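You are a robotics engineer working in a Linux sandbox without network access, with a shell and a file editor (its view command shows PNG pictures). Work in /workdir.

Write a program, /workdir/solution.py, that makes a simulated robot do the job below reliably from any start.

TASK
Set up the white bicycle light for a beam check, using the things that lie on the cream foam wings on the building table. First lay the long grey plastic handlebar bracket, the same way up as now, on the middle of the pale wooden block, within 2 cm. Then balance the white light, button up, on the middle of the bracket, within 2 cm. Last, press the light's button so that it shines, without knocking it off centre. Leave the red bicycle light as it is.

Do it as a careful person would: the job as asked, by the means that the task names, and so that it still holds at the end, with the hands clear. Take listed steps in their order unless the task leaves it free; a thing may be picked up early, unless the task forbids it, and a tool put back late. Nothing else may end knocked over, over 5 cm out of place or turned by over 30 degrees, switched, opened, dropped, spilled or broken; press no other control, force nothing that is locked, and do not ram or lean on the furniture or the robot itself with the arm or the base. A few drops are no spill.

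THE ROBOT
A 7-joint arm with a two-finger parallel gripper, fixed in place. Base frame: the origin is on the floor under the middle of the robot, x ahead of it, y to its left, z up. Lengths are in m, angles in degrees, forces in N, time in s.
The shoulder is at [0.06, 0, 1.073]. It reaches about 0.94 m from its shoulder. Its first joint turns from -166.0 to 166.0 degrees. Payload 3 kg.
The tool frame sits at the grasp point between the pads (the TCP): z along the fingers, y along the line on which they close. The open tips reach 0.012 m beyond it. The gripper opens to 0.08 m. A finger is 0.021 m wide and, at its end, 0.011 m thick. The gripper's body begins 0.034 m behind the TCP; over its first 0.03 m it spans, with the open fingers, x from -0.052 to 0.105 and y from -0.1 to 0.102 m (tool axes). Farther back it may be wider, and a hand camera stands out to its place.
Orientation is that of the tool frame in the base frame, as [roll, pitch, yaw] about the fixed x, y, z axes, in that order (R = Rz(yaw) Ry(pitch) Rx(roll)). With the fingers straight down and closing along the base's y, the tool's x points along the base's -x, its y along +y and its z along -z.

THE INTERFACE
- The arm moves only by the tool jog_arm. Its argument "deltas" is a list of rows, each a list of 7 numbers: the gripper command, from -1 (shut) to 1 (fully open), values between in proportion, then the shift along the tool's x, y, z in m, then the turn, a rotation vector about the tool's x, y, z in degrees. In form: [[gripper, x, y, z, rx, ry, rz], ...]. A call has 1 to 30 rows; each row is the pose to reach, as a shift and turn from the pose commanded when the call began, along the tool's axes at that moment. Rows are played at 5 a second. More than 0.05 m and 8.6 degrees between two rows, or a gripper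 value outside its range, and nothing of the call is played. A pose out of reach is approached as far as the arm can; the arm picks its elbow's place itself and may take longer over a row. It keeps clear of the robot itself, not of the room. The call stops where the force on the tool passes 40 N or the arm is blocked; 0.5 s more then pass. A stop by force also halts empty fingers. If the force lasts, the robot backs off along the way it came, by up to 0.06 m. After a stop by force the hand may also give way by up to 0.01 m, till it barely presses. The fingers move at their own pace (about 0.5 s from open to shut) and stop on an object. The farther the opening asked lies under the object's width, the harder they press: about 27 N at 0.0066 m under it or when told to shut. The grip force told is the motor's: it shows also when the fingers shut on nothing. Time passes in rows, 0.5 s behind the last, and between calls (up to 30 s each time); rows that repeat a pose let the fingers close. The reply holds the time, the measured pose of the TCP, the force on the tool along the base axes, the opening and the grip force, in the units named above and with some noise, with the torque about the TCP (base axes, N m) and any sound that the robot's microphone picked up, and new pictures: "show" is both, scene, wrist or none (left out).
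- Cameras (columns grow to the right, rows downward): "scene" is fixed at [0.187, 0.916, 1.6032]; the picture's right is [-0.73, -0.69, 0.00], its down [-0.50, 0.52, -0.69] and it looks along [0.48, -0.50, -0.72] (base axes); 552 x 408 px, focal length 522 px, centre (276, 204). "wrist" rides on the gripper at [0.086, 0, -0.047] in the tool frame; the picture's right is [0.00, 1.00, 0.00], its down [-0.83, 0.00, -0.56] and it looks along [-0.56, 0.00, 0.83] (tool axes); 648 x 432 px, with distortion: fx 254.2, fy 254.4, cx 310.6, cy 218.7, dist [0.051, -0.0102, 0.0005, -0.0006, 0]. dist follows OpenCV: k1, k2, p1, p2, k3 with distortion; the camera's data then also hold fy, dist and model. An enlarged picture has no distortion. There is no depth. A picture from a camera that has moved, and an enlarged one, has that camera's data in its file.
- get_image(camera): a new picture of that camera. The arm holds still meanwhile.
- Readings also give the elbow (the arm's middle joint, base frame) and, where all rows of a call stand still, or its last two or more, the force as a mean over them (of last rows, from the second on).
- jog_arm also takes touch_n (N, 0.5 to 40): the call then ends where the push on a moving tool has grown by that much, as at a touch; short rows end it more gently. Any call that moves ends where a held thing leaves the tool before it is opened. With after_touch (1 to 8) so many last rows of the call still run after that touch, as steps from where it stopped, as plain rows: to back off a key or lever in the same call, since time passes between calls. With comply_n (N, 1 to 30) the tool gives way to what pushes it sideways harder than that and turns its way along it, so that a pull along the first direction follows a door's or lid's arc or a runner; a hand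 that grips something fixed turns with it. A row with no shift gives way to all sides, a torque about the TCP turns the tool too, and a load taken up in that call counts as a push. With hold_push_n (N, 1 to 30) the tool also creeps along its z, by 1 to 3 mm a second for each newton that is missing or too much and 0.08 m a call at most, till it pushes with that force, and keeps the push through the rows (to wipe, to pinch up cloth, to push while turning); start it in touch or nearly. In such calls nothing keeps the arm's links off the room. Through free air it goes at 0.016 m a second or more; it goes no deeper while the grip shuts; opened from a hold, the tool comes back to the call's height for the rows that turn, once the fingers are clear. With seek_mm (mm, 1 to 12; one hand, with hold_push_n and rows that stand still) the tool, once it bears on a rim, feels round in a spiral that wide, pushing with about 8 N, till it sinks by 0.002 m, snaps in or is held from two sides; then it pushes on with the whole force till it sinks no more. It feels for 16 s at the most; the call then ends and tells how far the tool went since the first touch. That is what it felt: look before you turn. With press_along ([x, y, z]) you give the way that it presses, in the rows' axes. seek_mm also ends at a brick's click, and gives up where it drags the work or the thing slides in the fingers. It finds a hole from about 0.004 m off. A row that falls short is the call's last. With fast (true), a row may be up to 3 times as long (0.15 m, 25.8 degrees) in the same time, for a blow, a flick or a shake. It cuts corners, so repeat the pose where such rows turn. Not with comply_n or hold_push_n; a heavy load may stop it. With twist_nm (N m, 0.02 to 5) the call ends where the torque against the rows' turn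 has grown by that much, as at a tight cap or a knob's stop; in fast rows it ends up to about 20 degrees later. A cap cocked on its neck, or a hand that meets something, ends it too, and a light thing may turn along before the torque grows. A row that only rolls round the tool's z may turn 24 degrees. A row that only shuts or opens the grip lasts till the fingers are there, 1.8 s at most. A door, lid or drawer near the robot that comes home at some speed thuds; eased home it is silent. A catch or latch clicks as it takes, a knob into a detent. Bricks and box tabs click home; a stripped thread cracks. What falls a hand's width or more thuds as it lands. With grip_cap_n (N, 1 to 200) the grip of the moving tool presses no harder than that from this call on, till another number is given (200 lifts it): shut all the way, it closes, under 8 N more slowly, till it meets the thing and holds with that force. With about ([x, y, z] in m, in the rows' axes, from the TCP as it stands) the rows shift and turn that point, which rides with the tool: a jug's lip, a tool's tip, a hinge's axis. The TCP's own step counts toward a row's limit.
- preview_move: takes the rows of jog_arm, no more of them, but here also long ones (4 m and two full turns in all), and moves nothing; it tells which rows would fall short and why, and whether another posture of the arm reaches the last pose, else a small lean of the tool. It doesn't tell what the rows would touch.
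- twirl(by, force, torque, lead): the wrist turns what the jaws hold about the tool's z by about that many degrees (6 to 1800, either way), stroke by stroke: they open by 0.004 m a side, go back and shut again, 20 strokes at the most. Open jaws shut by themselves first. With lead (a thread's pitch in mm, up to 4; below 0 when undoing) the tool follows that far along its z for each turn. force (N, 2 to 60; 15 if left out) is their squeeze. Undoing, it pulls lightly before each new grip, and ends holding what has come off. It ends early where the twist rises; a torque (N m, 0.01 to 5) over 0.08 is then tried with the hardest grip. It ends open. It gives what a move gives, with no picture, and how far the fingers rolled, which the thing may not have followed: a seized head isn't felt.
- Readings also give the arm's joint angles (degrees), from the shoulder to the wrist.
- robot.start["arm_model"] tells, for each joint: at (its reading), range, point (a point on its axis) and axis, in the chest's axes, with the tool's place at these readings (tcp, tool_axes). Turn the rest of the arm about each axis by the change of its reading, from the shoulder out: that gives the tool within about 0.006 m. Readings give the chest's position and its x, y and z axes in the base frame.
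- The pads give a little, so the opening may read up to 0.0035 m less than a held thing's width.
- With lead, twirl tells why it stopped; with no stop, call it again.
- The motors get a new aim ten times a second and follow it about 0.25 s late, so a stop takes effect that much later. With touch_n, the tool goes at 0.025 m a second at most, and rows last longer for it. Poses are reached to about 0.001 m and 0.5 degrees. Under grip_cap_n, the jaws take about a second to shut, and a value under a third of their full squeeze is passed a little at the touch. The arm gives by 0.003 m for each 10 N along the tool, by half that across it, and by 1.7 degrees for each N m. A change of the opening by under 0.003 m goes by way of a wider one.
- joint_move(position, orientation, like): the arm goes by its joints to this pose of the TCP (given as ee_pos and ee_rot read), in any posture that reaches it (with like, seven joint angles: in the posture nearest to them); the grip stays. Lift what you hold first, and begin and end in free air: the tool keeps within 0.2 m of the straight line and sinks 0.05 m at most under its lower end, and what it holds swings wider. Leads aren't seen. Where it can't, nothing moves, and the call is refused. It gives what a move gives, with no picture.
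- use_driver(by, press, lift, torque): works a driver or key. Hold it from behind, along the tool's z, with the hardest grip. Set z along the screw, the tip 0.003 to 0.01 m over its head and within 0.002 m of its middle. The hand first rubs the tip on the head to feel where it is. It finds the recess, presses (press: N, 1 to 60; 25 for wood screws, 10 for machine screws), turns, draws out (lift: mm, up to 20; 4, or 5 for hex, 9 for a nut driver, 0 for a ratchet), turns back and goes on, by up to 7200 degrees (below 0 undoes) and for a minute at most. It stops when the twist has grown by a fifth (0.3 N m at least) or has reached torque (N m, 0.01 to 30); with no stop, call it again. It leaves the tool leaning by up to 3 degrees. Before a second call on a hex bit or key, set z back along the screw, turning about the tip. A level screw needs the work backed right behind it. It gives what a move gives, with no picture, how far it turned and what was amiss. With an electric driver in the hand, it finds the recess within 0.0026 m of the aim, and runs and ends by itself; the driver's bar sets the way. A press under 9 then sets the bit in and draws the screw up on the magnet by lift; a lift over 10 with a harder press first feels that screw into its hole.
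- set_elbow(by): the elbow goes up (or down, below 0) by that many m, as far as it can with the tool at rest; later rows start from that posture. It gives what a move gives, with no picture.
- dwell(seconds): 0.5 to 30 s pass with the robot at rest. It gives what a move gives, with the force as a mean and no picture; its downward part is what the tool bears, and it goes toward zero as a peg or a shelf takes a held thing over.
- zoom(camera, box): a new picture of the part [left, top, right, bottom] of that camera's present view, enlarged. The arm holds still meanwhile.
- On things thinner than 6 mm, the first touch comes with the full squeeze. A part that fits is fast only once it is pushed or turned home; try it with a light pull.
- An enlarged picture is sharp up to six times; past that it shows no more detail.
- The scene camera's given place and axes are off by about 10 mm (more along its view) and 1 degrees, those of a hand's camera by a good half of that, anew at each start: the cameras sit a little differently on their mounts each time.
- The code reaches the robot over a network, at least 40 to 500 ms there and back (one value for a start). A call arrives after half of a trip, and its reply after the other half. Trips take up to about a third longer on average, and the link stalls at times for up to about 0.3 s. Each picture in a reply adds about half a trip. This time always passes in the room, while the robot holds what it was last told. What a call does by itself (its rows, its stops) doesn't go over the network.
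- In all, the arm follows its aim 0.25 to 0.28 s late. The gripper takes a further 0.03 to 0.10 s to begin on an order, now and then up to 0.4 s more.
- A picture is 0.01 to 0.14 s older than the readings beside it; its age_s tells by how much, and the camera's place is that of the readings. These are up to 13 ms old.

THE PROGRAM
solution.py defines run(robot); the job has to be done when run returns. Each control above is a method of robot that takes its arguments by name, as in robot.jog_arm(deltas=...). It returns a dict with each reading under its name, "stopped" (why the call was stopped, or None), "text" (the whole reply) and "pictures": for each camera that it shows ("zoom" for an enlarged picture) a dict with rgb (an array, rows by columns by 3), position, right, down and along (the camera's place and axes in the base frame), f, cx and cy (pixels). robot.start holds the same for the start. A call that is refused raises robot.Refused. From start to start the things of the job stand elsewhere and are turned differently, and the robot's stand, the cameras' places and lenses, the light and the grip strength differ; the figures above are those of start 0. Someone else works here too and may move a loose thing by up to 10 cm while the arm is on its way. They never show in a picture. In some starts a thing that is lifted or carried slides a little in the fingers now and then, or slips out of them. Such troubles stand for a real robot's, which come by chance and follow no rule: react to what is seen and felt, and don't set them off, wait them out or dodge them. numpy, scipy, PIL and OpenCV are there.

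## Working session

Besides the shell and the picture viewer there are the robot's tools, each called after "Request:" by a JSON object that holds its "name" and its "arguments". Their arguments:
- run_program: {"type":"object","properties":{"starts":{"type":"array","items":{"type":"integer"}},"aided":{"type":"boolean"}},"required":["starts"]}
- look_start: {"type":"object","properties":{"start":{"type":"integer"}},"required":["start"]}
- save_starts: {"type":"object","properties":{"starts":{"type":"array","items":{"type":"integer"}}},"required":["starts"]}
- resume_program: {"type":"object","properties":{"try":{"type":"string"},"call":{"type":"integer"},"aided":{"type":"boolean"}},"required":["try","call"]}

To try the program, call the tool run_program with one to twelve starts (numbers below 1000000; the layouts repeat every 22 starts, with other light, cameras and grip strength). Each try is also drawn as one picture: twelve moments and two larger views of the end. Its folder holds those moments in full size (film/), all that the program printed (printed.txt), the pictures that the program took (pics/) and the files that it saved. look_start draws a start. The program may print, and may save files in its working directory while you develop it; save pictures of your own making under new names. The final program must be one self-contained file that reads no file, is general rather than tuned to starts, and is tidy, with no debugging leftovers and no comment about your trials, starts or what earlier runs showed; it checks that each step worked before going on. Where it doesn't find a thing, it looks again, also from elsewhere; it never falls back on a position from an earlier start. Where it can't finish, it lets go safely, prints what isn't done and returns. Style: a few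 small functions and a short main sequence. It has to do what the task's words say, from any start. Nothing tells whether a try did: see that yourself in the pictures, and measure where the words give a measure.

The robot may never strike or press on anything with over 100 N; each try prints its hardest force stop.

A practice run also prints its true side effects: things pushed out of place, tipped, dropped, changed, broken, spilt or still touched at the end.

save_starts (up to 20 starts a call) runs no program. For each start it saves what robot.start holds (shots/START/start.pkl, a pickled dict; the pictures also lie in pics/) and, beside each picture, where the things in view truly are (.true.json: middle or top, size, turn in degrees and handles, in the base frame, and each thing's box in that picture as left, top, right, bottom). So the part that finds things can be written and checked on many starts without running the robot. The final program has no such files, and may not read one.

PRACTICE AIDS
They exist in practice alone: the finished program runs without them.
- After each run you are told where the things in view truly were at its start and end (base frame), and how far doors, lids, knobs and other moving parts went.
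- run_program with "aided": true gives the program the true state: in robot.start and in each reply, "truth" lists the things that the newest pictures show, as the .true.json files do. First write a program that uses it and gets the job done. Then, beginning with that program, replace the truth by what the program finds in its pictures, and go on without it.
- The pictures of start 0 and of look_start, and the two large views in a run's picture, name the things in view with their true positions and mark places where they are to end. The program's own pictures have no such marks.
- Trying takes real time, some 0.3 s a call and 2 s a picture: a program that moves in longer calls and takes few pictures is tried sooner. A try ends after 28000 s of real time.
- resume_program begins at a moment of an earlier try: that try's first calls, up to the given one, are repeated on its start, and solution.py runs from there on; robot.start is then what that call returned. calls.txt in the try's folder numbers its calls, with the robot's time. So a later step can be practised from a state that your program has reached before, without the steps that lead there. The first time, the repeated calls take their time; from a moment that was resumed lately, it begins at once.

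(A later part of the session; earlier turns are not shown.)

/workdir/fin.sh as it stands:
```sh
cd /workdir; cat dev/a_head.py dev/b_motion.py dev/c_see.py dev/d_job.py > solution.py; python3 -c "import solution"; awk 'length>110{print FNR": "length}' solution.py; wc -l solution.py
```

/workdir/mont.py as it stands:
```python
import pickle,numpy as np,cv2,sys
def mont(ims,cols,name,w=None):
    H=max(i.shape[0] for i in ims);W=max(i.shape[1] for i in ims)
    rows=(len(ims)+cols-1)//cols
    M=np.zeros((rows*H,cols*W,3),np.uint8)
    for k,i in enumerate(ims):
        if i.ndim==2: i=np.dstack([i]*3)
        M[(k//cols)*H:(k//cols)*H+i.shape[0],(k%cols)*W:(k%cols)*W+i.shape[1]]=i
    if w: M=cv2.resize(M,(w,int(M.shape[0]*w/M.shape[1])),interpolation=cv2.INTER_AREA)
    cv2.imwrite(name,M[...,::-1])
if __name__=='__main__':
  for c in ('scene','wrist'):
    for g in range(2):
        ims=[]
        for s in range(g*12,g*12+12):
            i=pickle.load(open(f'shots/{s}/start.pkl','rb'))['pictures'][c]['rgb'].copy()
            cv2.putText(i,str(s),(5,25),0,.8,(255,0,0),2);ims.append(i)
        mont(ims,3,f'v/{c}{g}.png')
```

```bash
cd /workdir; sh fin.sh; sed -n '/^# -* handling/,$p' solution.py
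```

```text
887 solution.py
# ---------------------------------------------------------------- handling

def first_in_reach(pos, headings, leans=UPRIGHT_FIRST):
    """The first (az, lean) in which the hand reaches the air over pos."""
    attitudes = (pair for pair in product(headings, leans) if reachable(pos + UP * 0.056, *pair))
    return next(attitudes, (bearing(pos), 40))


def poking(pos, az, lean):
    """Where the TCP is when the lowest edge of the closed fingers is at pos."""
    edge = 0.012 * np.sin(np.radians(lean)) - 0.009 * np.cos(np.radians(lean)) * np.clip(lean / 8, -1, 1)
    return pos + UP * tip_drop(lean) - heading(az) * edge


def bear_on(hand, point, az, lean):
    """Feel down with the lowest edge of the closed fingers; True if it rests on something at point."""
    pos = poking(point, az, lean)
    hand.open_to(0)
    return hand.travel(pos + UP * 0.014, az, lean) and not hand.feel(pos - UP * 0.006, 2, step=0.002)


def tip_back(hand, spot):
    """Roll the light from its side on to its underside, with the edge of the fingertips on top of it."""
    face, turns = heading(spot.yaw), sorted(range(-135, 181, 45), key=abs)
    az, lean = first_in_reach(spot.pos, [spot.yaw + turn for turn in turns], (24, 18, 32))
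    if bear_on(hand, spot.pos - face * (0.006 + 0.009 * abs(face @ heading(az + 90))), az, lean):
        pivot = hand.pos - UP * (LIGHT.width + 0.0015)
        arc = [pivot + LIGHT.width * (UP * np.cos(turn) - face * np.sin(turn))
               for turn in np.radians(range(0, 55, 5))]
        hand.follow([np.array([*point, az, lean]) for point in arc], touch_n=15)
    hand.move(hand.pos + UP * 0.03, step=0.015)


def slide_clear(hand, thing, spot):
    """Draw a hemmed-in thing a little towards free wing, with the edge of the fingertips on its front."""
    def dislike(shift):
        way = shift / np.linalg.norm(shift)
        close, struck = (within(spot.around - shift, thing, spot, margin).sum() for margin in (0.014, 0))
        brink = darkness(hand.views, grid(spot.pos + shift + way * 0.04, 0.02, 0.005)).mean()
        outward = max(0, radius(spot.pos + shift) - max(0.8, radius(spot.pos)))
        return np.tanh(close / 20) + 2 * np.tanh(struck / 10) + 8 * brink + 20 * outward + 3 * shift @ way

    shifts = [heading(spot.yaw + turn) * length for turn, length in
              ((90, 0.014), (270, 0.014), (0, 0.05), (180, 0.05), (0, 0.1), (180, 0.1))]
    headings = [spot.yaw + turn for turn in (180, 0, 150, 210, 30, -30)]
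    az, lean = first_in_reach(spot.pos, headings, (18, 24, 32))
    if bear_on(hand, spot.pos - heading(spot.yaw) * 0.016, az, lean):
        goal = hand.pose + [*min(shifts, key=dislike), 0, 0]
        hand.follow([hand.pose] * 3 + line(hand.pose, goal, 0.003), hold_push_n=3)
    hand.move(hand.pos + UP * 0.03, step=0.015)


def find(hand, thing, known, hints):
    """Look closely for the thing at the hints, then all around; note what is seen in known."""
    wider = (pos for shift in (-12, 12) for pos in sightings(survey(hand, shift), thing))
    for pos in chain(hints, wider):
        for _ in range(4):
            views, points = inspect(hand, thing, pos)
            spots = recognise(views[0], points, pos)
            known.update({other: spot for other, spot in spots.items() if level_gap(spot.pos, pos) < 0.045})
            if thing in spots:
                if known.get(thing) is spots[thing]:
                    return
                pos = spots[thing].pos
            elif thing is LIGHT and (tipped := on_its_side(views, points, pos)):
                tip_back(hand, tipped)
                pos = tipped.pos + UP * (LIGHT.height - LIGHT.width)
            else:
                break
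    raise Unfinished(f"the {thing.name} is not to be seen the right way up")


def opening_for(width, skew):
    return width + 0.018 + 0.0006 * max(0, abs(skew) - 14)


def crowding(grip, opening, points):
    """How surely (0 to 1) the open hand would meet raised points on its way down to the grip."""
    x, y, z = attitude(grip.az, grip.lean).inv().apply(points - grip.pos).T
    fingers = (abs(x) < 0.012) & (z < 0.01) & (abs(abs(y) - opening / 2 - 0.005) < 0.01 - 0.2 * z)
    body = ((abs(x) < 0.032) & (abs(y) < 0.103)) | ((abs(x - 0.025) < 0.085) & (abs(y) < 0.03))
    return 1 - np.exp(-np.sum(fingers | (body & (z < -0.024 - 0.35 * abs(x)))) / 8)


def plan_grip(thing, spot, places, widest_skew, liked_lean, failed):
    """The best (Grip, opening) in reach, or None: clear of other things, square on, leaning as
    liked, with the strap behind, and unlike the grips that failed."""
    near, ranked = spot.around[np.linalg.norm(spot.around - spot.pos, axis=1) < 0.15], []
    for (along, width, cost), turn, skew, lean, aside in product(
            places, (0, 180), range(-widest_skew, widest_skew + 1, 7), range(-15, 40, 5), (0, -0.004, 0.004)):
        az, opening = spot.yaw + turn + skew, opening_for(width, skew)
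        pos = (spot.pos + heading(spot.yaw) * along + heading(az + 90) * aside
               + UP * (tip_drop(lean) + 0.002 - thing.height))
        if not reachable(pos + UP * 0.03, az, lean):
            continue
        grip = Grip(pos, az, lean, width, along if turn else -along, turn)
        cost += 8 * crowding(grip, opening, near) + (skew / 16) ** 2 + 200 * abs(aside)
        cost += max(0, liked_lean - lean) / 8 + abs(lean) / 40 + 2.5 * bool(thing.strap and not turn)
        cost += abs(wrap(az - bearing(pos), -309)) / 250
        cost += 30 * max(0, radius(pos + attitude(az, lean).apply([0.11, 0, -0.065])) - 0.88)
        for old in failed:
            if level_gap(old.pos, pos) < 0.02:
                cost += abs(lean) / 8 + 3 * (abs(wrap(2 * (az - old.az))) < 20 and abs(lean - old.lean) < 18)
        ranked.append((cost, grip, opening))
    return min(ranked, key=lambda entry: entry[0])[1:] if ranked else None


def take(hand, grip, points):
    """Pass over the raised points to the grip, feel down and close the fingers; True if it holds."""
    tallest = points[np.hypot(*(points - hand.pos).T[:2]) < 0.06, 2].max(initial=0)
    if hand.feel(grip.pos + UP * np.clip(tallest + 0.022 - grip.pos[2], 0.028, 0.055), step=0.02):
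        hand.feel(grip.pos)
    if np.linalg.norm(hand.pos - grip.pos) < 0.007:
        hand.open_to(0)
        if abs(hand.width - grip.width) < 0.005:
            return True
    let_go(hand)
    return False


def let_go(hand):
    """Let a held thing settle between barely open fingers, then open them and rise."""
    if hand.holding:
        hand.open_to(hand.width + 0.005)
        hand.open_to(min(hand.width + 0.014, 0.08))
    hand.move(hand.pos + UP * 0.03, step=0.015)


def forget(thing, known):
    """Drop the raised points that belong to a thing, now that it is held."""
    for other, spot in known.items():
        known[other] = spot._replace(around=spot.around[~within(spot.around, thing, known[thing], 0.008)])


def low_route(stops, step, thing, grip, raised, strap):
    """Poses through the stops, just high enough for the held thing to pass over the raised points.
    Its strap hangs down this far along it, and has to clear the points that it comes nearer to."""
    def seen_from(pose):
        middle = pose[:3] + heading(pose[3]) * grip.ahead
        along, across = ((raised - middle) @ heading(pose[3] + grip.turn + turn) for turn in (0, 90))
        return along, across, np.hypot(along - np.clip(along, 0, thing.length / 2 + strap), across)

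    path = np.array([stops[0], *chain(*(line(*leg, step) for leg in zip(stops, stops[1:])))])
    at_rest, beneath = seen_from(np.array([*grip.pos, grip.az]))[2], raised[:, 2] < grip.pos[2] - 0.01
    margin, heights = np.clip(at_rest - 0.003, 0.01 * beneath, 0.025), []
    for pose in path:
        along, across, gap = seen_from(pose)
        under = (gap < margin) | ((abs(across) < 0.033) & (abs(along) < thing.length / 2 + 0.015))
        droop = np.clip(1.6 * (along - thing.length / 2), 0, strap) * (gap < margin)
        sag = thing.length / 2 * np.sin(np.radians(abs(pose[4] - grip.lean)))
        obstacle = np.sort(np.where(under, raised[:, 2] + droop, 0))[-4]
        heights.append(max(grip.pos[2] + 0.028, obstacle + sag + 0.03))
    rows = np.arange(len(path))
    path[:, 2] = [np.max(heights - 0.02 * np.maximum(abs(rows - row) - 1, 0)) for row in rows]
    return path


def hazard(hand, path):
    """How ill advised a route is: long, high, beside the dark floor or out of the arm's reach."""
    dark = darkness(hand.views, path[:, None, :3] + [heading(turn) * 0.07 for turn in range(0, 360, 45)])
    beyond = sum(not reachable(pose[:3], *pose[3:]) for pose in path)
    return np.sum((path[:, 2] - WING_Z) ** 2 * (1 + 6 * dark.mean(1))) + 0.02 * beyond


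def carry(hand, thing, grip, goal, known, strap, step=0.03):
    """Take the held thing low over the wings to the goal (x, y, z, az, lean), turning it where its
    strap has room; True if it is still held."""
    raised = [spot.around for spot in known.values()]
    for other in known.keys() - {thing}:
        top = grid(known[other].pos, 0.1, 0.005)
        raised.append(top[within(top, other, known[other])])
    places = grid(hand.pos, 0.12, 0.04).reshape(-1, 3) if strap else []
    halts = [[]] + [[[*pos, hand.az, hand.lean], [*pos, *goal[3:]]] for pos in places]
    routes = [low_route([hand.pose, *halt, goal], step, thing, grip, np.concatenate(raised), strap)
              for halt in halts]
    path = min(routes, key=lambda route: hazard(hand, route))
    hand.follow([*line(hand.pose, path[0]), *path[1:]])
    return hand.holding


def lower(hand, pos, slack):
    """Lower the held thing until it rests, with the TCP no more than slack over pos."""
    if hand.pos[2] > pos[2] + slack + 0.02:
        hand.move(pos + UP * (slack + 0.01), step=0.015)
    for force, extra in ((2.5, 0), (3.5, 0), (5.0, 0.008)):
        if not hand.holding or hand.feel(pos - UP * 0.008, force, step=0.004):
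            return False
        if hand.pos[2] < pos[2] + slack + extra:
            return True
    return False


def set_down(hand):
    """Lower whatever is still held until it rests, and let it go."""
    if hand.holding:
        hand.feel(np.array([*hand.pos[:2], WING_Z]), 3, step=0.004)
        let_go(hand)


def plan_release(grip, base, spot):
    """The hand pose that puts the held thing's middle on that of base, leaning as nearly as it was
    gripped. The bracket is laid pointing away from the robot, and the light along the bracket."""
    headings = [bearing(spot.pos) - 5] if base is BLOCK else range(spot.yaw, spot.yaw + 360, 30)
    ranked = []
    for az, lean in product(headings, range(-15, 41)):
        pos = spot.pos - heading(az) * grip.ahead + UP * (tip_drop(grip.lean) + 0.002)
        if all(reachable(pos + UP * 0.06 - heading(az) * short, az, lean) for short in (0, 0.11)):
            askew = abs(wrap(2 * (az - spot.yaw))) / 2 + abs(wrap(az - bearing(pos))) / 10
            ranked.append((abs(lean - grip.lean) + askew, pos, az, lean))
    if not ranked:
        raise Unfinished(f"the {base.name} is out of reach")
    return min(ranked, key=lambda entry: entry[0])[1:]


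def put(hand, thing, grip, base, known):
    """Bring the held thing in over the middle of base and set it down there; else put it back."""
    def bring(short, strap, step=0.03):
        goal = [*(pos - heading(az) * short), az, lean]
        return hand.holding and carry(hand, thing, grip, goal, known, strap, step)

    trailing, leading = (thing.strap, 0) if grip.turn else (0, thing.strap)
    share = 0.3 if base is BLOCK else 0.6   # the pale block's edges are faint
    for attempt in range(3):
        spot = known[base]
        pos, az, lean = plan_release(grip, base, spot)
        slack = 0.009 + thing.length / 2 * np.sin(np.radians(abs(lean - grip.lean)))
        if trailing:
            bring(0.11, trailing)
        ready = bring(0.055, leading) and (attempt or still_there(hand, base, spot, share))
        if ready and bring(0, leading, step=0.005) and lower(hand, pos, slack):
            return let_go(hand)
        if not hand.holding:
            return
        find(hand, base, known, [spot.pos])
        if base is BRACKET and not centred(known, BRACKET, BLOCK, 0.016):
            break
    carry(hand, thing, grip, [*grip.pos, grip.az, grip.lean], known, thing.strap)
    set_down(hand)


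def draw_in(hand):
    """Pull a thing that is held by its end away from the edge of reach, and let it go."""
    out = bearing(hand.pos)
    turn = np.clip(wrap(2 * (out - hand.az)) / 2, -15, 15)
    goal = hand.pos + UP * 0.006 - heading(out) * 0.06
    hand.follow(line(hand.pose, [*goal, hand.az + turn, hand.lean], 0.012))
    set_down(hand)


def lay_down(hand, thing, grip, pos, known):
    """Lay the held thing down on the wing at pos, with its strap towards the robot."""
    carry(hand, thing, grip, [*pos, bearing(pos) + 180 - grip.turn, grip.lean], known, thing.strap)
    set_down(hand)


def transfer(hand, thing, base, known, failed):
    """One try at moving the thing to the middle of base, and a look at where it then lies."""
    spot, goal = known[thing], known[base].pos
    _, liked = first_in_reach(goal + UP * 0.02, [bearing(goal)])
    firm = plan_grip(thing, spot, thing.grips, 21, liked, failed)
    plan = firm or plan_grip(thing, spot, thing.ends, 35, 0, failed)
    if not plan:
        raise Unfinished(f"the {thing.name} is out of reach")
    grip, opening = plan
    hand.open_to(opening)
    hand.travel(overhead(grip.pos, grip.pos[2] + 0.055), grip.az, grip.lean)
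    failures = sum(level_gap(old.pos, grip.pos) < 0.02 for old in failed)
    if not ((failures or still_there(hand, thing, spot, 0.45)) and take(hand, grip, spot.around)):
        failed.append(grip)
        if failures >= 2 or (failures and crowding(grip, opening, spot.around) > 0.9):
            slide_clear(hand, thing, spot)
        return find(hand, thing, known, [spot.pos])
    forget(thing, known)
    source, distance = hand.sources.setdefault(thing, grip.pos), level_gap(grip.pos, goal)
    if not firm:
        draw_in(hand)
    elif base is BRACKET and not centred(known, BRACKET, BLOCK, 0.016):   # clear the way for the bracket
        lay_down(hand, thing, grip, source, known)
    elif thing.strap and not grip.turn and distance > 0.15:               # held strap first: turn it round
        lay_down(hand, thing, grip, goal + (grip.pos - goal) * 0.17 / distance, known)
    else:
        put(hand, thing, grip, base, known)
    last = hand.pos + heading(hand.az) * grip.ahead
    last[2] = known[base].pos[2] + thing.height if level_gap(last, known[base].pos) < 0.08 else spot.pos[2]
    find(hand, thing, known, [last, spot.pos])


def press(hand, spot, force):
    """Press the light's button straight down, with the lowest edge of the closed fingers."""
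    button = spot.pos + heading(spot.yaw) * BUTTON + UP * 0.002
    headings = sorted(range(spot.yaw, spot.yaw + 360, 45),
                      key=lambda az: abs(wrap(az - bearing(button))) + 90 * bool((az - spot.yaw) % 180))
    az, lean = first_in_reach(button, headings)
    pos = poking(button, az, lean)
    hand.open_to(0)
    if hand.travel(pos + UP * 0.012, az, lean):
        down = line(hand.pose, [*(pos - UP * 0.009), az, lean], 0.001)
        back = line(down[-1], [*(pos + UP * 0.02), az, lean], 0.015)
        hand.follow([*down, *back], touch_n=force, after_touch=3)


# ---------------------------------------------------------------- the job

def centred(known, thing, base, tolerance):
    """Whether the thing was last seen resting on the middle of base."""
    if thing not in known or base not in known:
        return False
    offset = known[thing].pos - known[base].pos
    return np.hypot(*offset[:2]) < tolerance and abs(offset[2] - thing.height) < 0.009


def stack(hand, thing, base, known, tolerance=0.009):
    """Move the thing until it has been set down, and is seen to lie, on the middle of base."""
    failed, tries = [], 0
    while hand.dropped or not centred(known, thing, base, tolerance if tries < 3 else 0.016):
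        if (tries := tries + 1) > 12:
            raise Unfinished(f"the {thing.name} does not stay on the {base.name}")
        if (base is BRACKET and not centred(known, BRACKET, BLOCK, 0.016)
                and all(level_gap(known[LIGHT].pos, known[other].pos) > 0.08 for other in (BRACKET, BLOCK))):
            stack(hand, BRACKET, BLOCK, known)
        transfer(hand, thing, base, known, failed)


def switch_on(hand, known):
    """Press the button until the lens is seen to light up with the light still on the middle."""
    for force in (2.5, 2.5, 3, 4, 8, 3, 4, 8):
        spot = known[LIGHT]
        before = glow(hand, spot)
        press(hand, spot, force)
        lit = np.max(glow(hand, spot) - maximum_filter1d(before, 11)) > 0.125
        find(hand, LIGHT, known, [spot.pos])
        if lit and centred(known, LIGHT, BRACKET, 0.014):
            return True
        stack(hand, LIGHT, BRACKET, known, 0.014)
    return False


def report(known, shining):
    """Print whatever part of the job is not done."""
    for thing, base in ((BRACKET, BLOCK), (LIGHT, BRACKET)):
        if not centred(known, thing, base, 0.018):
            print(f"Not done: the {thing.name} is not on the middle of the {base.name}.")
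    if not shining:
        print("Not done: the white light is not switched on.")


def run(robot):
    hand, known, shining = Hand(robot), {}, False
    try:
        views = survey(hand)
        for thing in (BLOCK, LIGHT, BRACKET):
            find(hand, thing, known, sightings(views, thing))
        stack(hand, BRACKET, BLOCK, known)
        stack(hand, LIGHT, BRACKET, known)
        shining = switch_on(hand, known)
    except (Unfinished, robot.Refused) as reason:
        print("Stopped:", reason)
    set_down(hand)
    hand.move(overhead(hand.pos, TRAVEL_Z + 0.08))
    report(known, shining)
```

```bash
cd /workdir; cp solution.py final_v2.py; mkdir -p dev_bak5; cp dev/[abcdz]_*.py dev_bak5/; cat dev/lens3.py; cat dev/seq.py
```

```text
import glob,sys,cv2
sys.path.insert(0,'/workdir')
from mont import mont
ims=[]
for r in sorted((x for a in sys.argv[1:] for x in glob.glob('/workdir/runs/'+a+'*')), key=lambda r:(r.split('_start')[0],int(r.split('start')[1]))):
    P=sorted(glob.glob(r+'/pics/*zoom*.png'))
    for p in P[:1]+P[-1:]:
        im=cv2.resize(cv2.imread(p)[...,::-1],(200,200),interpolation=cv2.INTER_AREA).copy(); cv2.putText(im,r.split('start')[1]+'/%d'%(len(P)//2),(3,15),0,.5,(255,0,0),1); ims.append(im)
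mont(ims,6,'/workdir/v/m.png')
import sys,glob,json,re
for r in sorted((x for a in sys.argv[1:] for x in glob.glob('/workdir/runs/'+a+'*')), key=lambda r:(r.split('_start')[0],int(r.split('start')[1]))):
    C=[l.split() for l in open(r+'/calls.txt')]; s=''.join({'jog_arm':'j','joint_move':'M','get_image':'p','zoom':'Z'}.get(c[3],'?') for c in C)
    s=re.sub(r'^j(j?Mjp){7}','SURVEY ',s); s=re.sub(r'j?Mjj?p(jp){2,3}',' I ',s); s=re.sub(r'jj?Mjj?pZjj?Mjjjj?Mjj?pZ',' PRESS ',s)
    print(r.split('/')[-1],len(C),re.sub(' +',' ',s))
```

Request:
{"name": "run_program", "arguments": {"starts": [74,75,76,77,78,79]}}

```text
start 74: the program ran to its end; ended at 263 s after 141 calls; force stops 0; side effects: none; picture: runs/043_start74/film.png
truly, at the start (base frame, m): handlebar bracket middle [0.97, 0.132, 0.898], turned -135.0 degrees; spruce block middle [0.808, -0.181, 0.9], turned -42.0 degrees; white bicycle light middle [0.71, -0.086, 0.9], turned 21.0 degrees; white light button middle [0.713, -0.085, 0.909], slid to -0.0 (shut 0.0, open 0.001); blue battery pack middle [0.511, 0.026, 0.915], turned -141.0 degrees; foam wing middle [0.58, 0.101, 0.884], turned -135.0 degrees; balance lead middle [0.442, 0.087, 0.911], turned to -0.1 degrees (shut -80.0, open 80.0); black battery lead middle [0.458, 0.081, 0.898], turned to -0.3 degrees (shut -70.0, open 70.0); red battery lead middle [0.466, 0.093, 0.9], turned to -0.5 degrees (shut -70.0, open 70.0); rubber strap middle [0.762, -0.071, 0.892], turned to 0.2 degrees (shut -85.0, open 85.0); white battery pack middle [0.66, 0.103, 0.904], turned -133.0 degrees; black battery lead middle [0.456, 0.132, 0.902], turned to 0.0 degrees (shut -80.0, open 80.0); red battery lead middle [0.434, 0.152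, 0.925], turned to -0.0 degrees (shut -80.0, open 80.0); black battery lead middle [0.595, 0.153, 0.892], turned to -0.4 degrees (shut -70.0, open 70.0); red battery lead middle [0.465, 0.155, 0.894], turned to 0.0 degrees (shut -80.0, open 80.0); black battery lead middle [0.417, 0.158, 0.913], turned to -0.0 degrees (shut -80.0, open 80.0)
truly, at the end (base frame, m): handlebar bracket middle [0.807, -0.178, 0.92], turned 163.0 degrees; spruce block middle [0.808, -0.181, 0.9], turned -42.0 degrees; white bicycle light middle [0.81, -0.177, 0.939], turned 159.0 degrees; white light button middle [0.808, -0.175, 0.949], slid to -0.0 (shut 0.0, open 0.001); rubber strap middle [0.761, -0.153, 0.937], turned to -4.0 degrees (shut -85.0, open 85.0); foam wing middle [0.58, 0.101, 0.884], turned -135.0 degrees; white battery pack middle [0.66, 0.103, 0.904], turned -133.0 degrees; blue battery pack middle [0.511, 0.026, 0.915], turned -141.0 degrees; fibreboard building board middle [0.727, 0.129, 0.874], turned -135.0 degrees; red light button middle [1.008, -0.017, 0.91], slid to -0.0 (shut 0.0, open 0.001); red bicycle light middle [1.006, -0.015, 0.9], turned -45.0 degrees; black battery lead middle [0.458, 0.081, 0.898], turned to -1.1 degrees (shut -70.0, open 70.0); red battery lead middle [0.466, 0.093, 0.9], turned to -0.6 degrees (shut -70.0, open 70.0); blue battery pack middle [0.714, 0.215, 0.914], turned -139.0 degrees; balance lead middle [0.443, 0.087, 0.91], turned to -0.8 degrees (shut -80.0, open 80.0); rubber strap middle [1.031, -0.068, 0.896], turned to 0.2 degrees (shut -85.0, open 85.0)
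truly, parts that move: white light button slides from 0 (shut) to 1 (open) mm: -0 at the start, -0 to -0 on the way, -0 at the end; balance lead turns from -80 (shut) to 80 (open) degrees: -0.1 at the start, -2.1 to -0 on the way, -0.8 at the end; black battery lead turns from -70 (shut) to 70 (open) degrees: -0.3 at the start, -0.7 to -0.3 on the way, -0.7 at the end; red battery lead turns from -70 (shut) to 70 (open) degrees: -0.5 at the start, -0.5 to -0.5 on the way, -0.5 at the end; rubber strap turns from -85 (shut) to 85 (open) degrees: 0.2 at the start, 0.1 to 0.2 on the way, 0.1 at the end; black battery lead turns from -80 (shut) to 80 (open) degrees: 0 at the start, 0 to 0 on the way, 0 at the end; red battery lead turns from -80 (shut) to 80 (open) degrees: -0 at the start, -0 to -0 on the way, -0 at the end; black battery lead turns from -70 (shut) to 70 (open) degrees: -0.4 at the start, -0.4 to -0.4 on the way, -0.4 at the end

start 75: the program ran to its end; ended at 301 s after 168 calls; force stops 0; side effects: none; picture: runs/043_start75/film.png
truly, at the start (base frame, m): handlebar bracket middle [0.392, 0.693, 0.902], turned -90.0 degrees; spruce block middle [0.704, 0.452, 0.9], turned -14.0 degrees; white bicycle light middle [0.46, 0.457, 0.899], turned -83.0 degrees; white light button middle [0.461, 0.455, 0.909], slid to -0.0 (shut 0.0, open 0.001); red battery lead middle [0.105, 0.389, 0.922], turned to -0.3 degrees (shut -70.0, open 70.0); red battery lead middle [0.149, 0.414, 0.925], turned to -0.0 degrees (shut -80.0, open 80.0); black battery lead middle [0.109, 0.38, 0.915], turned to -0.2 degrees (shut -70.0, open 70.0); silver battery pack marked 5 middle [0.022, 0.386, 0.91], turned -92.0 degrees; black battery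 lead middle [0.133, 0.407, 0.913], turned to -0.0 degrees (shut -80.0, open 80.0); balance lead middle [0.118, 0.381, 0.905], turned to -0.1 degrees (shut -80.0, open 80.0); silver battery pack marked 7 middle [0.06, 0.538, 0.903], turned -88.0 degrees; balance lead middle [0.15, 0.532, 0.914], turned to -0.0 degrees (shut -80.0, open 80.0); black battery lead middle [0.139, 0.521, 0.906], turned to -0.2 degrees (shut -70.0, open 70.0); red battery lead middle [0.141, 0.525, 0.899], turned to -0.2 degrees (shut -70.0, open 70.0); black battery lead middle [0.172, 0.489, 0.903], turned to 0.0 degrees (shut -80.0, open 80.0); red battery lead middle [0.164, 0.485, 0.897], turned to 0.0 degrees (shut -80.0, open 80.0)
truly, at the end (base frame, m): handlebar bracket middle [0.705, 0.455, 0.92], turned -150.0 degrees; spruce block middle [0.704, 0.453, 0.9], turned -14.0 degrees; white bicycle light middle [0.705, 0.456, 0.939], turned -149.0 degrees; white light button middle [0.702, 0.455, 0.949], slid to -0.0 (shut 0.0, open 0.001); rubber strap middle [0.656, 0.431, 0.936], turned to -0.2 degrees (shut -85.0, open 85.0); foam wing middle [0.289, 0.482, 0.884], turned -90.0 degrees; white battery pack middle [0.344, 0.54, 0.904], turned -88.0 degrees; red light button middle [0.675, 0.701, 0.91], slid to -0.0 (shut 0.0, open 0.001); red bicycle light middle [0.672, 0.7, 0.9], turned 0.0 degrees; blue battery pack middle [0.293, 0.38, 0.915], turned -96.0 degrees; rubber strap middle [0.727, 0.681, 0.896], turned to 0.2 degrees (shut -85.0, open 85.0); fibreboard building board middle [0.373, 0.605, 0.874], turned -90.0 degrees; blue battery pack middle [0.303, 0.657, 0.914], turned -94.0 degrees; red battery lead middle [0.214, 0.395, 0.9], turned to -0.6 degrees (shut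 -70.0, open 70.0); balance lead middle [0.227, 0.535, 0.899], turned to -2.1 degrees (shut -80.0, open 80.0); balance lead middle [0.202, 0.374, 0.91], turned to -0.8 degrees (shut -80.0, open 80.0)
truly, parts that move: white light button slides from 0 (shut) to 1 (open) mm: -0 at the start, -0 to -0 on the way, -0 at the end; red battery lead turns from -70 (shut) to 70 (open) degrees: -0.3 at the start, -0.3 to -0.3 on the way, -0.3 at the end; red battery lead turns from -80 (shut) to 80 (open) degrees: -0 at the start, -0 to -0 on the way, -0 at the end; black battery lead turns from -70 (shut) to 70 (open) degrees: -0.2 at the start, -0.2 to -0.2 on the way, -0.2 at the end; black battery lead turns from -80 (shut) to 80 (open) degrees: -0 at the start, -0 to -0 on the way, -0 at the end; balance lead turns from -80 (shut) to 80 (open) degrees: -0.1 at the start, -0.1 to -0.1 on the way, -0.1 at the end; balance lead turns from -80 (shut) to 80 (open) degrees: -0 at the start, -0 to -0 on the way, -0 at the end; black battery lead turns from -70 (shut) to 70 (open) degrees: -0.2 at the start, -0.2 to -0.2 on the way, -0.2 at the end

start 76: the program ran to its end; ended at 283 s after 123 calls; force stops 0; side effects: none; picture: runs/043_start76/film.png
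truly, at the start (base frame, m): handlebar bracket middle [0.611, 0.694, 0.903], turned -90.0 degrees; spruce block middle [0.556, 0.476, 0.899], turned -167.0 degrees; white bicycle light middle [0.391, 0.383, 0.902], turned 144.0 degrees; white light button middle [0.389, 0.385, 0.912], slid to -0.0 (shut 0.0, open 0.001); blue battery pack middle [0.293, 0.379, 0.915], turned -96.0 degrees; red battery lead middle [0.149, 0.414, 0.925], turned to -0.0 degrees (shut -80.0, open 80.0); balance lead middle [0.227, 0.535, 0.9], turned to -0.9 degrees (shut -80.0, open 80.0); balance lead middle [0.202, 0.374, 0.911], turned to -0.1 degrees (shut -80.0, open 80.0); white battery pack middle [0.344, 0.54, 0.904], turned -88.0 degrees; red battery lead middle [0.259, 0.534, 0.893], turned to -0.6 degrees (shut -70.0, open 70.0); red battery lead middle [0.214, 0.395, 0.9], turned to -0.5 degrees (shut -70.0, open 70.0); black battery lead middle [0.263, 0.529, 0.892], turned to -0.4 degrees (shut -70.0, open 70.0); black battery lead middle [0.172, 0.489, 0.903], turned to 0.0 degrees (shut -80.0, open 80.0); black battery lead middle [0.179, 0.416, 0.902], turned to 0.0 degrees (shut -80.0, open 80.0); rubber strap middle [0.35, 0.418, 0.895], turned to 0.2 degrees (shut -85.0, open 85.0); black battery lead middle [0.217, 0.381, 0.898], turned to -0.3 degrees (shut -70.0, open 70.0)
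truly, at the end (base frame, m): handlebar bracket middle [0.564, 0.478, 0.918], turned -142.0 degrees; spruce block middle [0.556, 0.476, 0.899], turned -167.0 degrees; white bicycle light middle [0.564, 0.476, 0.937], turned -144.0 degrees; white light button middle [0.562, 0.475, 0.947], slid to -0.0 (shut 0.0, open 0.001); rubber strap middle [0.518, 0.448, 0.936], turned to -4.9 degrees (shut -85.0, open 85.0); foam wing middle [0.289, 0.482, 0.884], turned -90.0 degrees; white battery pack middle [0.344, 0.54, 0.904], turned -88.0 degrees; blue battery pack middle [0.293, 0.379, 0.915], turned -96.0 degrees; black battery lead middle [0.263, 0.529, 0.892], turned to -0.5 degrees (shut -70.0, open 70.0); red battery lead middle [0.259, 0.534, 0.893], turned to -1.0 degrees (shut -70.0, open 70.0); fibreboard building board middle [0.373, 0.605, 0.874], turned -90.0 degrees; black battery lead middle [0.217, 0.381, 0.898], turned to -0.9 degrees (shut -70.0, open 70.0); balance lead middle [0.227, 0.535, 0.899], turned to -1.9 degrees (shut -80.0, open 80.0); blue battery pack middle [0.303, 0.657, 0.914], turned -94.0 degrees; balance lead middle [0.202, 0.374, 0.91], turned to -0.7 degrees (shut -80.0, open 80.0); black battery lead middle [0.208, 0.525, 0.89], turned to 0.0 degrees (shut -80.0, open 80.0)
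truly, parts that move: white light button slides from 0 (shut) to 1 (open) mm: -0 at the start, -0 to -0 on the way, -0 at the end; red battery lead turns from -80 (shut) to 80 (open) degrees: -0 at the start, -0 to -0 on the way, -0 at the end; balance lead turns from -80 (shut) to 80 (open) degrees: -0.9 at the start, -1.9 to -0.9 on the way, -1.9 at the end; balance lead turns from -80 (shut) to 80 (open) degrees: -0.1 at the start, -0.7 to -0.1 on the way, -0.7 at the end; red battery lead turns from -70 (shut) to 70 (open) degrees: -0.6 at the start, -1 to -0.6 on the way, -1 at the end; red battery lead turns from -70 (shut) to 70 (open) degrees: -0.5 at the start, -0.6 to -0.5 on the way, -0.6 at the end; black battery lead turns from -70 (shut) to 70 (open) degrees: -0.4 at the start, -0.5 to -0.4 on the way, -0.5 at the end; black battery lead turns from -80 (shut) to 80 (open) degrees: 0 at the start, 0 to 0 on the way, 0 at the end

start 77: the program ran to its end; ended at 241 s after 117 calls; force stops 0; side effects: none; picture: runs/043_start77/film.png
truly, at the start (base frame, m): handlebar bracket middle [0.491, 0.778, 0.898], turned -90.0 degrees; spruce block middle [0.662, 0.513, 0.897], turned -24.0 degrees; white bicycle light middle [0.556, 0.376, 0.903], turned 147.0 degrees; white light button middle [0.554, 0.378, 0.913], slid to -0.0 (shut 0.0, open 0.001); balance lead middle [0.15, 0.532, 0.914], turned to -0.0 degrees (shut -80.0, open 80.0); black battery lead middle [0.139, 0.521, 0.906], turned to -0.2 degrees (shut -70.0, open 70.0); red battery lead middle [0.141, 0.525, 0.899], turned to -0.2 degrees (shut -70.0, open 70.0); red battery lead middle [0.149, 0.414, 0.925], turned to -0.0 degrees (shut -80.0, open 80.0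); black battery lead middle [0.172, 0.489, 0.903], turned to 0.0 degrees (shut -80.0, open 80.0); balance lead middle [0.144, 0.667, 0.927], turned to -0.0 degrees (shut -80.0, open 80.0); silver battery pack marked 7 middle [0.06, 0.538, 0.903], turned -88.0 degrees; red battery lead middle [0.164, 0.485, 0.897], turned to 0.0 degrees (shut -80.0, open 80.0); balance lead middle [0.227, 0.535, 0.9], turned to -0.9 degrees (shut -80.0, open 80.0); red battery lead middle [0.138, 0.664, 0.915], turned to -0.1 degrees (shut -70.0, open 70.0); red battery lead middle [0.198, 0.543, 0.89], turned to 0.0 degrees (shut -80.0, open 80.0); black battery lead middle [0.133, 0.407, 0.913], turned to -0.0 degrees (shut -80.0, open 80.0)
truly, at the end (base frame, m): handlebar bracket middle [0.663, 0.516, 0.917], turned -145.0 degrees; spruce block middle [0.662, 0.515, 0.897], turned -24.0 degrees; white bicycle light middle [0.663, 0.518, 0.935], turned -147.0 degrees; white light button middle [0.661, 0.517, 0.945], slid to -0.0 (shut 0.0, open 0.001); rubber strap middle [0.616, 0.491, 0.933], turned to -2.5 degrees (shut -85.0, open 85.0); foam wing middle [0.289, 0.483, 0.884], turned -90.0 degrees; white battery pack middle [0.344, 0.541, 0.904], turned -88.0 degrees; red light button middle [0.675, 0.701, 0.91], slid to -0.0 (shut 0.0, open 0.001); red bicycle light middle [0.672, 0.7, 0.9], turned 0.0 degrees; blue battery pack middle [0.293, 0.38, 0.915], turned -96.0 degrees; rubber strap middle [0.727, 0.681, 0.896], turned to 0.2 degrees (shut -85.0, open 85.0); fibreboard building board middle [0.373, 0.605, 0.874], turned -90.0 degrees; black battery lead middle [0.263, 0.53, 0.892], turned to -0.5 degrees (shut -70.0, open 70.0); blue battery pack middle [0.303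, 0.657, 0.914], turned -94.0 degrees; red battery lead middle [0.259, 0.535, 0.893], turned to -1.0 degrees (shut -70.0, open 70.0); balance lead middle [0.227, 0.536, 0.899], turned to -1.9 degrees (shut -80.0, open 80.0)
truly, parts that move: white light button slides from 0 (shut) to 1 (open) mm: -0 at the start, -0 to -0 on the way, -0 at the end; balance lead turns from -80 (shut) to 80 (open) degrees: -0 at the start, -0 to -0 on the way, -0 at the end; black battery lead turns from -70 (shut) to 70 (open) degrees: -0.2 at the start, -0.2 to -0.2 on the way, -0.2 at the end; red battery lead turns from -70 (shut) to 70 (open) degrees: -0.2 at the start, -0.2 to -0.2 on the way, -0.2 at the end; red battery lead turns from -80 (shut) to 80 (open) degrees: -0 at the start, -0 to -0 on the way, -0 at the end; black battery lead turns from -80 (shut) to 80 (open) degrees: 0 at the start, 0 to 0 on the way, 0 at the end; balance lead turns from -80 (shut) to 80 (open) degrees: -0 at the start, -0 to -0 on the way, -0 at the end; red battery lead turns from -80 (shut) to 80 (open) degrees: 0 at the start, 0 to 0 on the way, 0 at the end

start 78: the program ran to its end; ended at 469 s after 242 calls; force stops 0; side effects: none; picture: runs/043_start78/film.png
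truly, at the start (base frame, m): handlebar bracket middle [0.602, 0.751, 0.897], turned -90.0 degrees; spruce block middle [0.789, 0.417, 0.899], turned 179.0 degrees; white bicycle light middle [0.338, 0.427, 0.897], turned -37.0 degrees; white light button middle [0.34, 0.426, 0.907], slid to -0.0 (shut 0.0, open 0.001); blue battery pack middle [0.343, 0.329, 0.915], turned -96.0 degrees; balance lead middle [0.252, 0.324, 0.911], turned to -0.1 degrees (shut -80.0, open 80.0); black battery lead middle [0.267, 0.331, 0.898], turned to -0.3 degrees (shut -70.0, open 70.0); red battery lead middle [0.264, 0.345, 0.9], turned to -0.5 degrees (shut -70.0, open 70.0); rubber strap middle [0.379, 0.391, 0.894], turned to 0.2 degrees (shut -85.0, open 85.0); red battery lead middle [0.199, 0.364, 0.925], turned to -0.0 degrees (shut -80.0, open 80.0); black battery lead middle [0.229, 0.366, 0.902], turned to 0.0 degrees (shut -80.0, open 80.0); black battery lead middle [0.159, 0.33, 0.915], turned to -0.2 degrees (shut -70.0, open 70.0); balance lead middle [0.169, 0.331, 0.905], turned to -0.1 degrees (shut -80.0, open 80.0); foam wing middle [0.339, 0.432, 0.884], turned -90.0 degrees; red battery lead middle [0.155, 0.339, 0.922], turned to -0.3 degrees (shut -70.0, open 70.0); black battery lead middle [0.183, 0.357, 0.913], turned to -0.0 degrees (shut -80.0, open 80.0)
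truly, at the end (base frame, m): handlebar bracket middle [0.787, 0.418, 0.919], turned -156.0 degrees; spruce block middle [0.789, 0.417, 0.899], turned 179.0 degrees; white bicycle light middle [0.785, 0.419, 0.938], turned -154.0 degrees; white light button middle [0.782, 0.419, 0.948], slid to -0.0 (shut 0.0, open 0.001); rubber strap middle [0.734, 0.399, 0.936], turned to -4.6 degrees (shut -85.0, open 85.0); red light button middle [0.725, 0.65, 0.91], slid to -0.0 (shut 0.0, open 0.001); red bicycle light middle [0.722, 0.65, 0.9], turned 0.0 degrees; rubber strap middle [0.777, 0.631, 0.896], turned to 0.2 degrees (shut -85.0, open 85.0); foam wing middle [0.339, 0.432, 0.884], turned -90.0 degrees; white battery pack middle [0.395, 0.49, 0.904], turned -88.0 degrees; blue battery pack middle [0.343, 0.329, 0.915], turned -96.0 degrees; fibreboard building board middle [0.423, 0.555, 0.874], turned -90.0 degrees; blue battery pack middle [0.353, 0.607, 0.914], turned -94.0 degrees; balance lead middle [0.278, 0.485, 0.899], turned to -2.0 degrees (shut -80.0, open 80.0); black battery lead middle [0.267, 0.331, 0.898], turned to -1.0 degrees (shut -70.0, open 70.0); red battery lead middle [0.264, 0.345, 0.9], turned to -0.6 degrees (shut -70.0, open 70.0)
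truly, parts that move: white light button slides from 0 (shut) to 1 (open) mm: -0 at the start, -0 to -0 on the way, -0 at the end; balance lead turns from -80 (shut) to 80 (open) degrees: -0.1 at the start, -0.5 to -0.1 on the way, -0.5 at the end; black battery lead turns from -70 (shut) to 70 (open) degrees: -0.3 at the start, -0.7 to -0.3 on the way, -0.7 at the end; red battery lead turns from -70 (shut) to 70 (open) degrees: -0.5 at the start, -0.6 to -0.5 on the way, -0.6 at the end; rubber strap turns from -85 (shut) to 85 (open) degrees: 0.2 at the start, 0.2 to 0.2 on the way, 0.2 at the end; red battery lead turns from -80 (shut) to 80 (open) degrees: -0 at the start, -0 to -0 on the way, -0 at the end; black battery lead turns from -80 (shut) to 80 (open) degrees: 0 at the start, 0 to 0 on the way, 0 at the end; black battery lead turns from -70 (shut) to 70 (open) degrees: -0.2 at the start, -0.4 to -0.2 on the way, -0.4 at the end

start 79: the program ran to its end; ended at 274 s after 126 calls; force stops 0; side effects: none; picture: runs/043_start79/film.png
truly, at the start (base frame, m): handlebar bracket middle [0.391, 0.647, 0.902], turned -90.0 degrees; spruce block middle [0.572, 0.484, 0.896], turned 1.0 degrees; white bicycle light middle [0.471, 0.33, 0.903], turned 1.0 degrees; white light button middle [0.474, 0.331, 0.912], slid to -0.0 (shut 0.0, open 0.001); red battery lead middle [0.149, 0.364, 0.925], turned to -0.0 degrees (shut -80.0, open 80.0); red battery lead middle [0.105, 0.339, 0.922], turned to -0.3 degrees (shut -70.0, open 70.0); black battery lead middle [0.133, 0.357, 0.913], turned to -0.0 degrees (shut -80.0, open 80.0); balance lead middle [0.15, 0.482, 0.914], turned to -0.0 degrees (shut -80.0, open 80.0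); black battery lead middle [0.109, 0.33, 0.915], turned to -0.2 degrees (shut -70.0, open 70.0); black battery lead middle [0.172, 0.439, 0.903], turned to 0.0 degrees (shut -80.0, open 80.0); black battery lead middle [0.179, 0.366, 0.902], turned to 0.0 degrees (shut -80.0, open 80.0); balance lead middle [0.202, 0.324, 0.911], turned to -0.1 degrees (shut -80.0, open 80.0); black battery lead middle [0.139, 0.471, 0.906], turned to -0.2 degrees (shut -70.0, open 70.0); red battery lead middle [0.164, 0.435, 0.897], turned to 0.0 degrees (shut -80.0, open 80.0); balance lead middle [0.119, 0.331, 0.905], turned to -0.1 degrees (shut -80.0, open 80.0); red battery lead middle [0.169, 0.388, 0.894], turned to 0.0 degrees (shut -80.0, open 80.0)
truly, at the end (base frame, m): handlebar bracket middle [0.575, 0.487, 0.916], turned -142.0 degrees; spruce block middle [0.572, 0.484, 0.896], turned 0.0 degrees; white bicycle light middle [0.574, 0.49, 0.934], turned -144.0 degrees; white light button middle [0.572, 0.489, 0.944], slid to -0.0 (shut 0.0, open 0.001); rubber strap middle [0.527, 0.461, 0.932], turned to -1.2 degrees (shut -85.0, open 85.0); white battery pack middle [0.344, 0.49, 0.904], turned -88.0 degrees; foam wing middle [0.289, 0.432, 0.884], turned -90.0 degrees; blue battery pack middle [0.293, 0.329, 0.915], turned -96.0 degrees; fibreboard building board middle [0.373, 0.555, 0.874], turned -90.0 degrees; blue battery pack middle [0.303, 0.607, 0.914], turned -94.0 degrees; balance lead middle [0.227, 0.485, 0.899], turned to -1.9 degrees (shut -80.0, open 80.0); foam wing middle [0.285, 0.688, 0.883], turned -90.0 degrees; black battery lead middle [0.208, 0.475, 0.89], turned to 0.0 degrees (shut -80.0, open 80.0); red battery lead middle [0.214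, 0.345, 0.9], turned to -0.6 degrees (shut -70.0, open 70.0); red bicycle light middle [0.672, 0.65, 0.9], turned 0.0 degrees; red battery lead middle [0.198, 0.493, 0.889], turned to 0.0 degrees (shut -80.0, open 80.0)
truly, parts that move: white light button slides from 0 (shut) to 1 (open) mm: -0 at the start, -0 to -0 on the way, -0 at the end; red battery lead turns from -80 (shut) to 80 (open) degrees: -0 at the start, -0 to -0 on the way, -0 at the end; red battery lead turns from -70 (shut) to 70 (open) degrees: -0.3 at the start, -0.3 to -0.3 on the way, -0.3 at the end; black battery lead turns from -80 (shut) to 80 (open) degrees: -0 at the start, -0 to -0 on the way, -0 at the end; balance lead turns from -80 (shut) to 80 (open) degrees: -0 at the start, -0 to -0 on the way, -0 at the end; black battery lead turns from -70 (shut) to 70 (open) degrees: -0.2 at the start, -0.2 to -0.2 on the way, -0.2 at the end; black battery lead turns from -80 (shut) to 80 (open) degrees: 0 at the start, 0 to 0 on the way, 0 at the end; black battery lead turns from -80 (shut) to 80 (open) degrees: 0 at the start, 0 to 0 on the way, 0 at the end
```

```bash
cd /workdir; python3 dev/seq.py 043; python3 dev/lens3.py 043; cat runs/043*/printed.txt
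```

```text
043_start74 141 SURVEY I I I jMjpjjjjjjjj I jMjpjjjjpjjjjjjj I jMjpjjjjjpjjjjj I PRESS I j
043_start75 168 SURVEY I I I jMjpjjjjpjjjjj I jMjpjjjjjjjj I jjMjpjjjj I I jjMjpjjjjjpjjjjj I PRESS I j
043_start76 123 SURVEY I I I jMjpjjjjpjjjjj I jMjpjjjjjpjjjjj I PRESS I j
043_start77 117 SURVEY I I I jMjpjjjjpjjjjj I jMjpjjjjjpjjjjj I PRESS I j
043_start78 242 SURVEY I I I jMjpjjjjjjjj I jMjp I I jMjpjjjjjjjj I jMjpjjjjpjjjjj I jMjpjjj I jjMjjjj I jjMjjjjjjjjj I jjMjpjjjjjpjjjjj I PRESS I j
043_start79 126 SURVEY I I I jMjpjjjjpjjjjj I jMjpjjjjjjpjjjjj I PRESS I j
```

View /workdir/v/m.png

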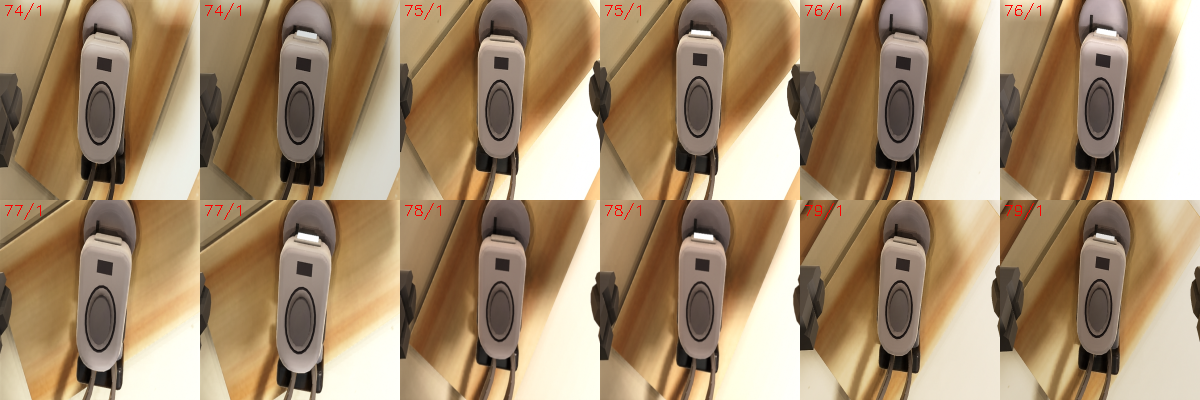

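```bash
cd /workdir; cat > dev/steps.py <<'E'
# first picture of each inspect and each still_there picture of a clean run
import sys,glob,re,cv2
sys.path.insert(0,'/workdir')
from mont import mont
ims=[]
for a in sys.argv[1:]:
    name,lo,hi=a.split(':'); r=glob.glob('/workdir/runs/'+name)[0]
    C=[l.split() for l in open(r+'/calls.txt')]; s=''.join({'jog_arm':'j','joint_move':'M','get_image':'p','zoom':'Z'}.get(c[3],'?') for c in C)
    P=sorted(p for p in glob.glob(r+'/pics/*wrist.png'))[1:]; idx=[i for i,c in enumerate(s) if c=='p']
    assert len(P)==len(idx),(len(P),len(idx))
    for p,i in zip(P,idx):
        if int(lo)<=i<=int(hi) and s[i-2]!='p':
            im=cv2.resize(cv2.imread(p)[...,::-1],(324,216),interpolation=cv2.INTER_AREA).copy(); cv2.putText(im,'%s c%d'%(r.split('start')[1],i),(3,15),0,.5,(255,0,0),1); ims.append(im)
mont(ims,4,'/workdir/v/m.png')
E
python3 dev/steps.py 043_start75:76:125 043_start78:128:200
```

```text
(no output)
```

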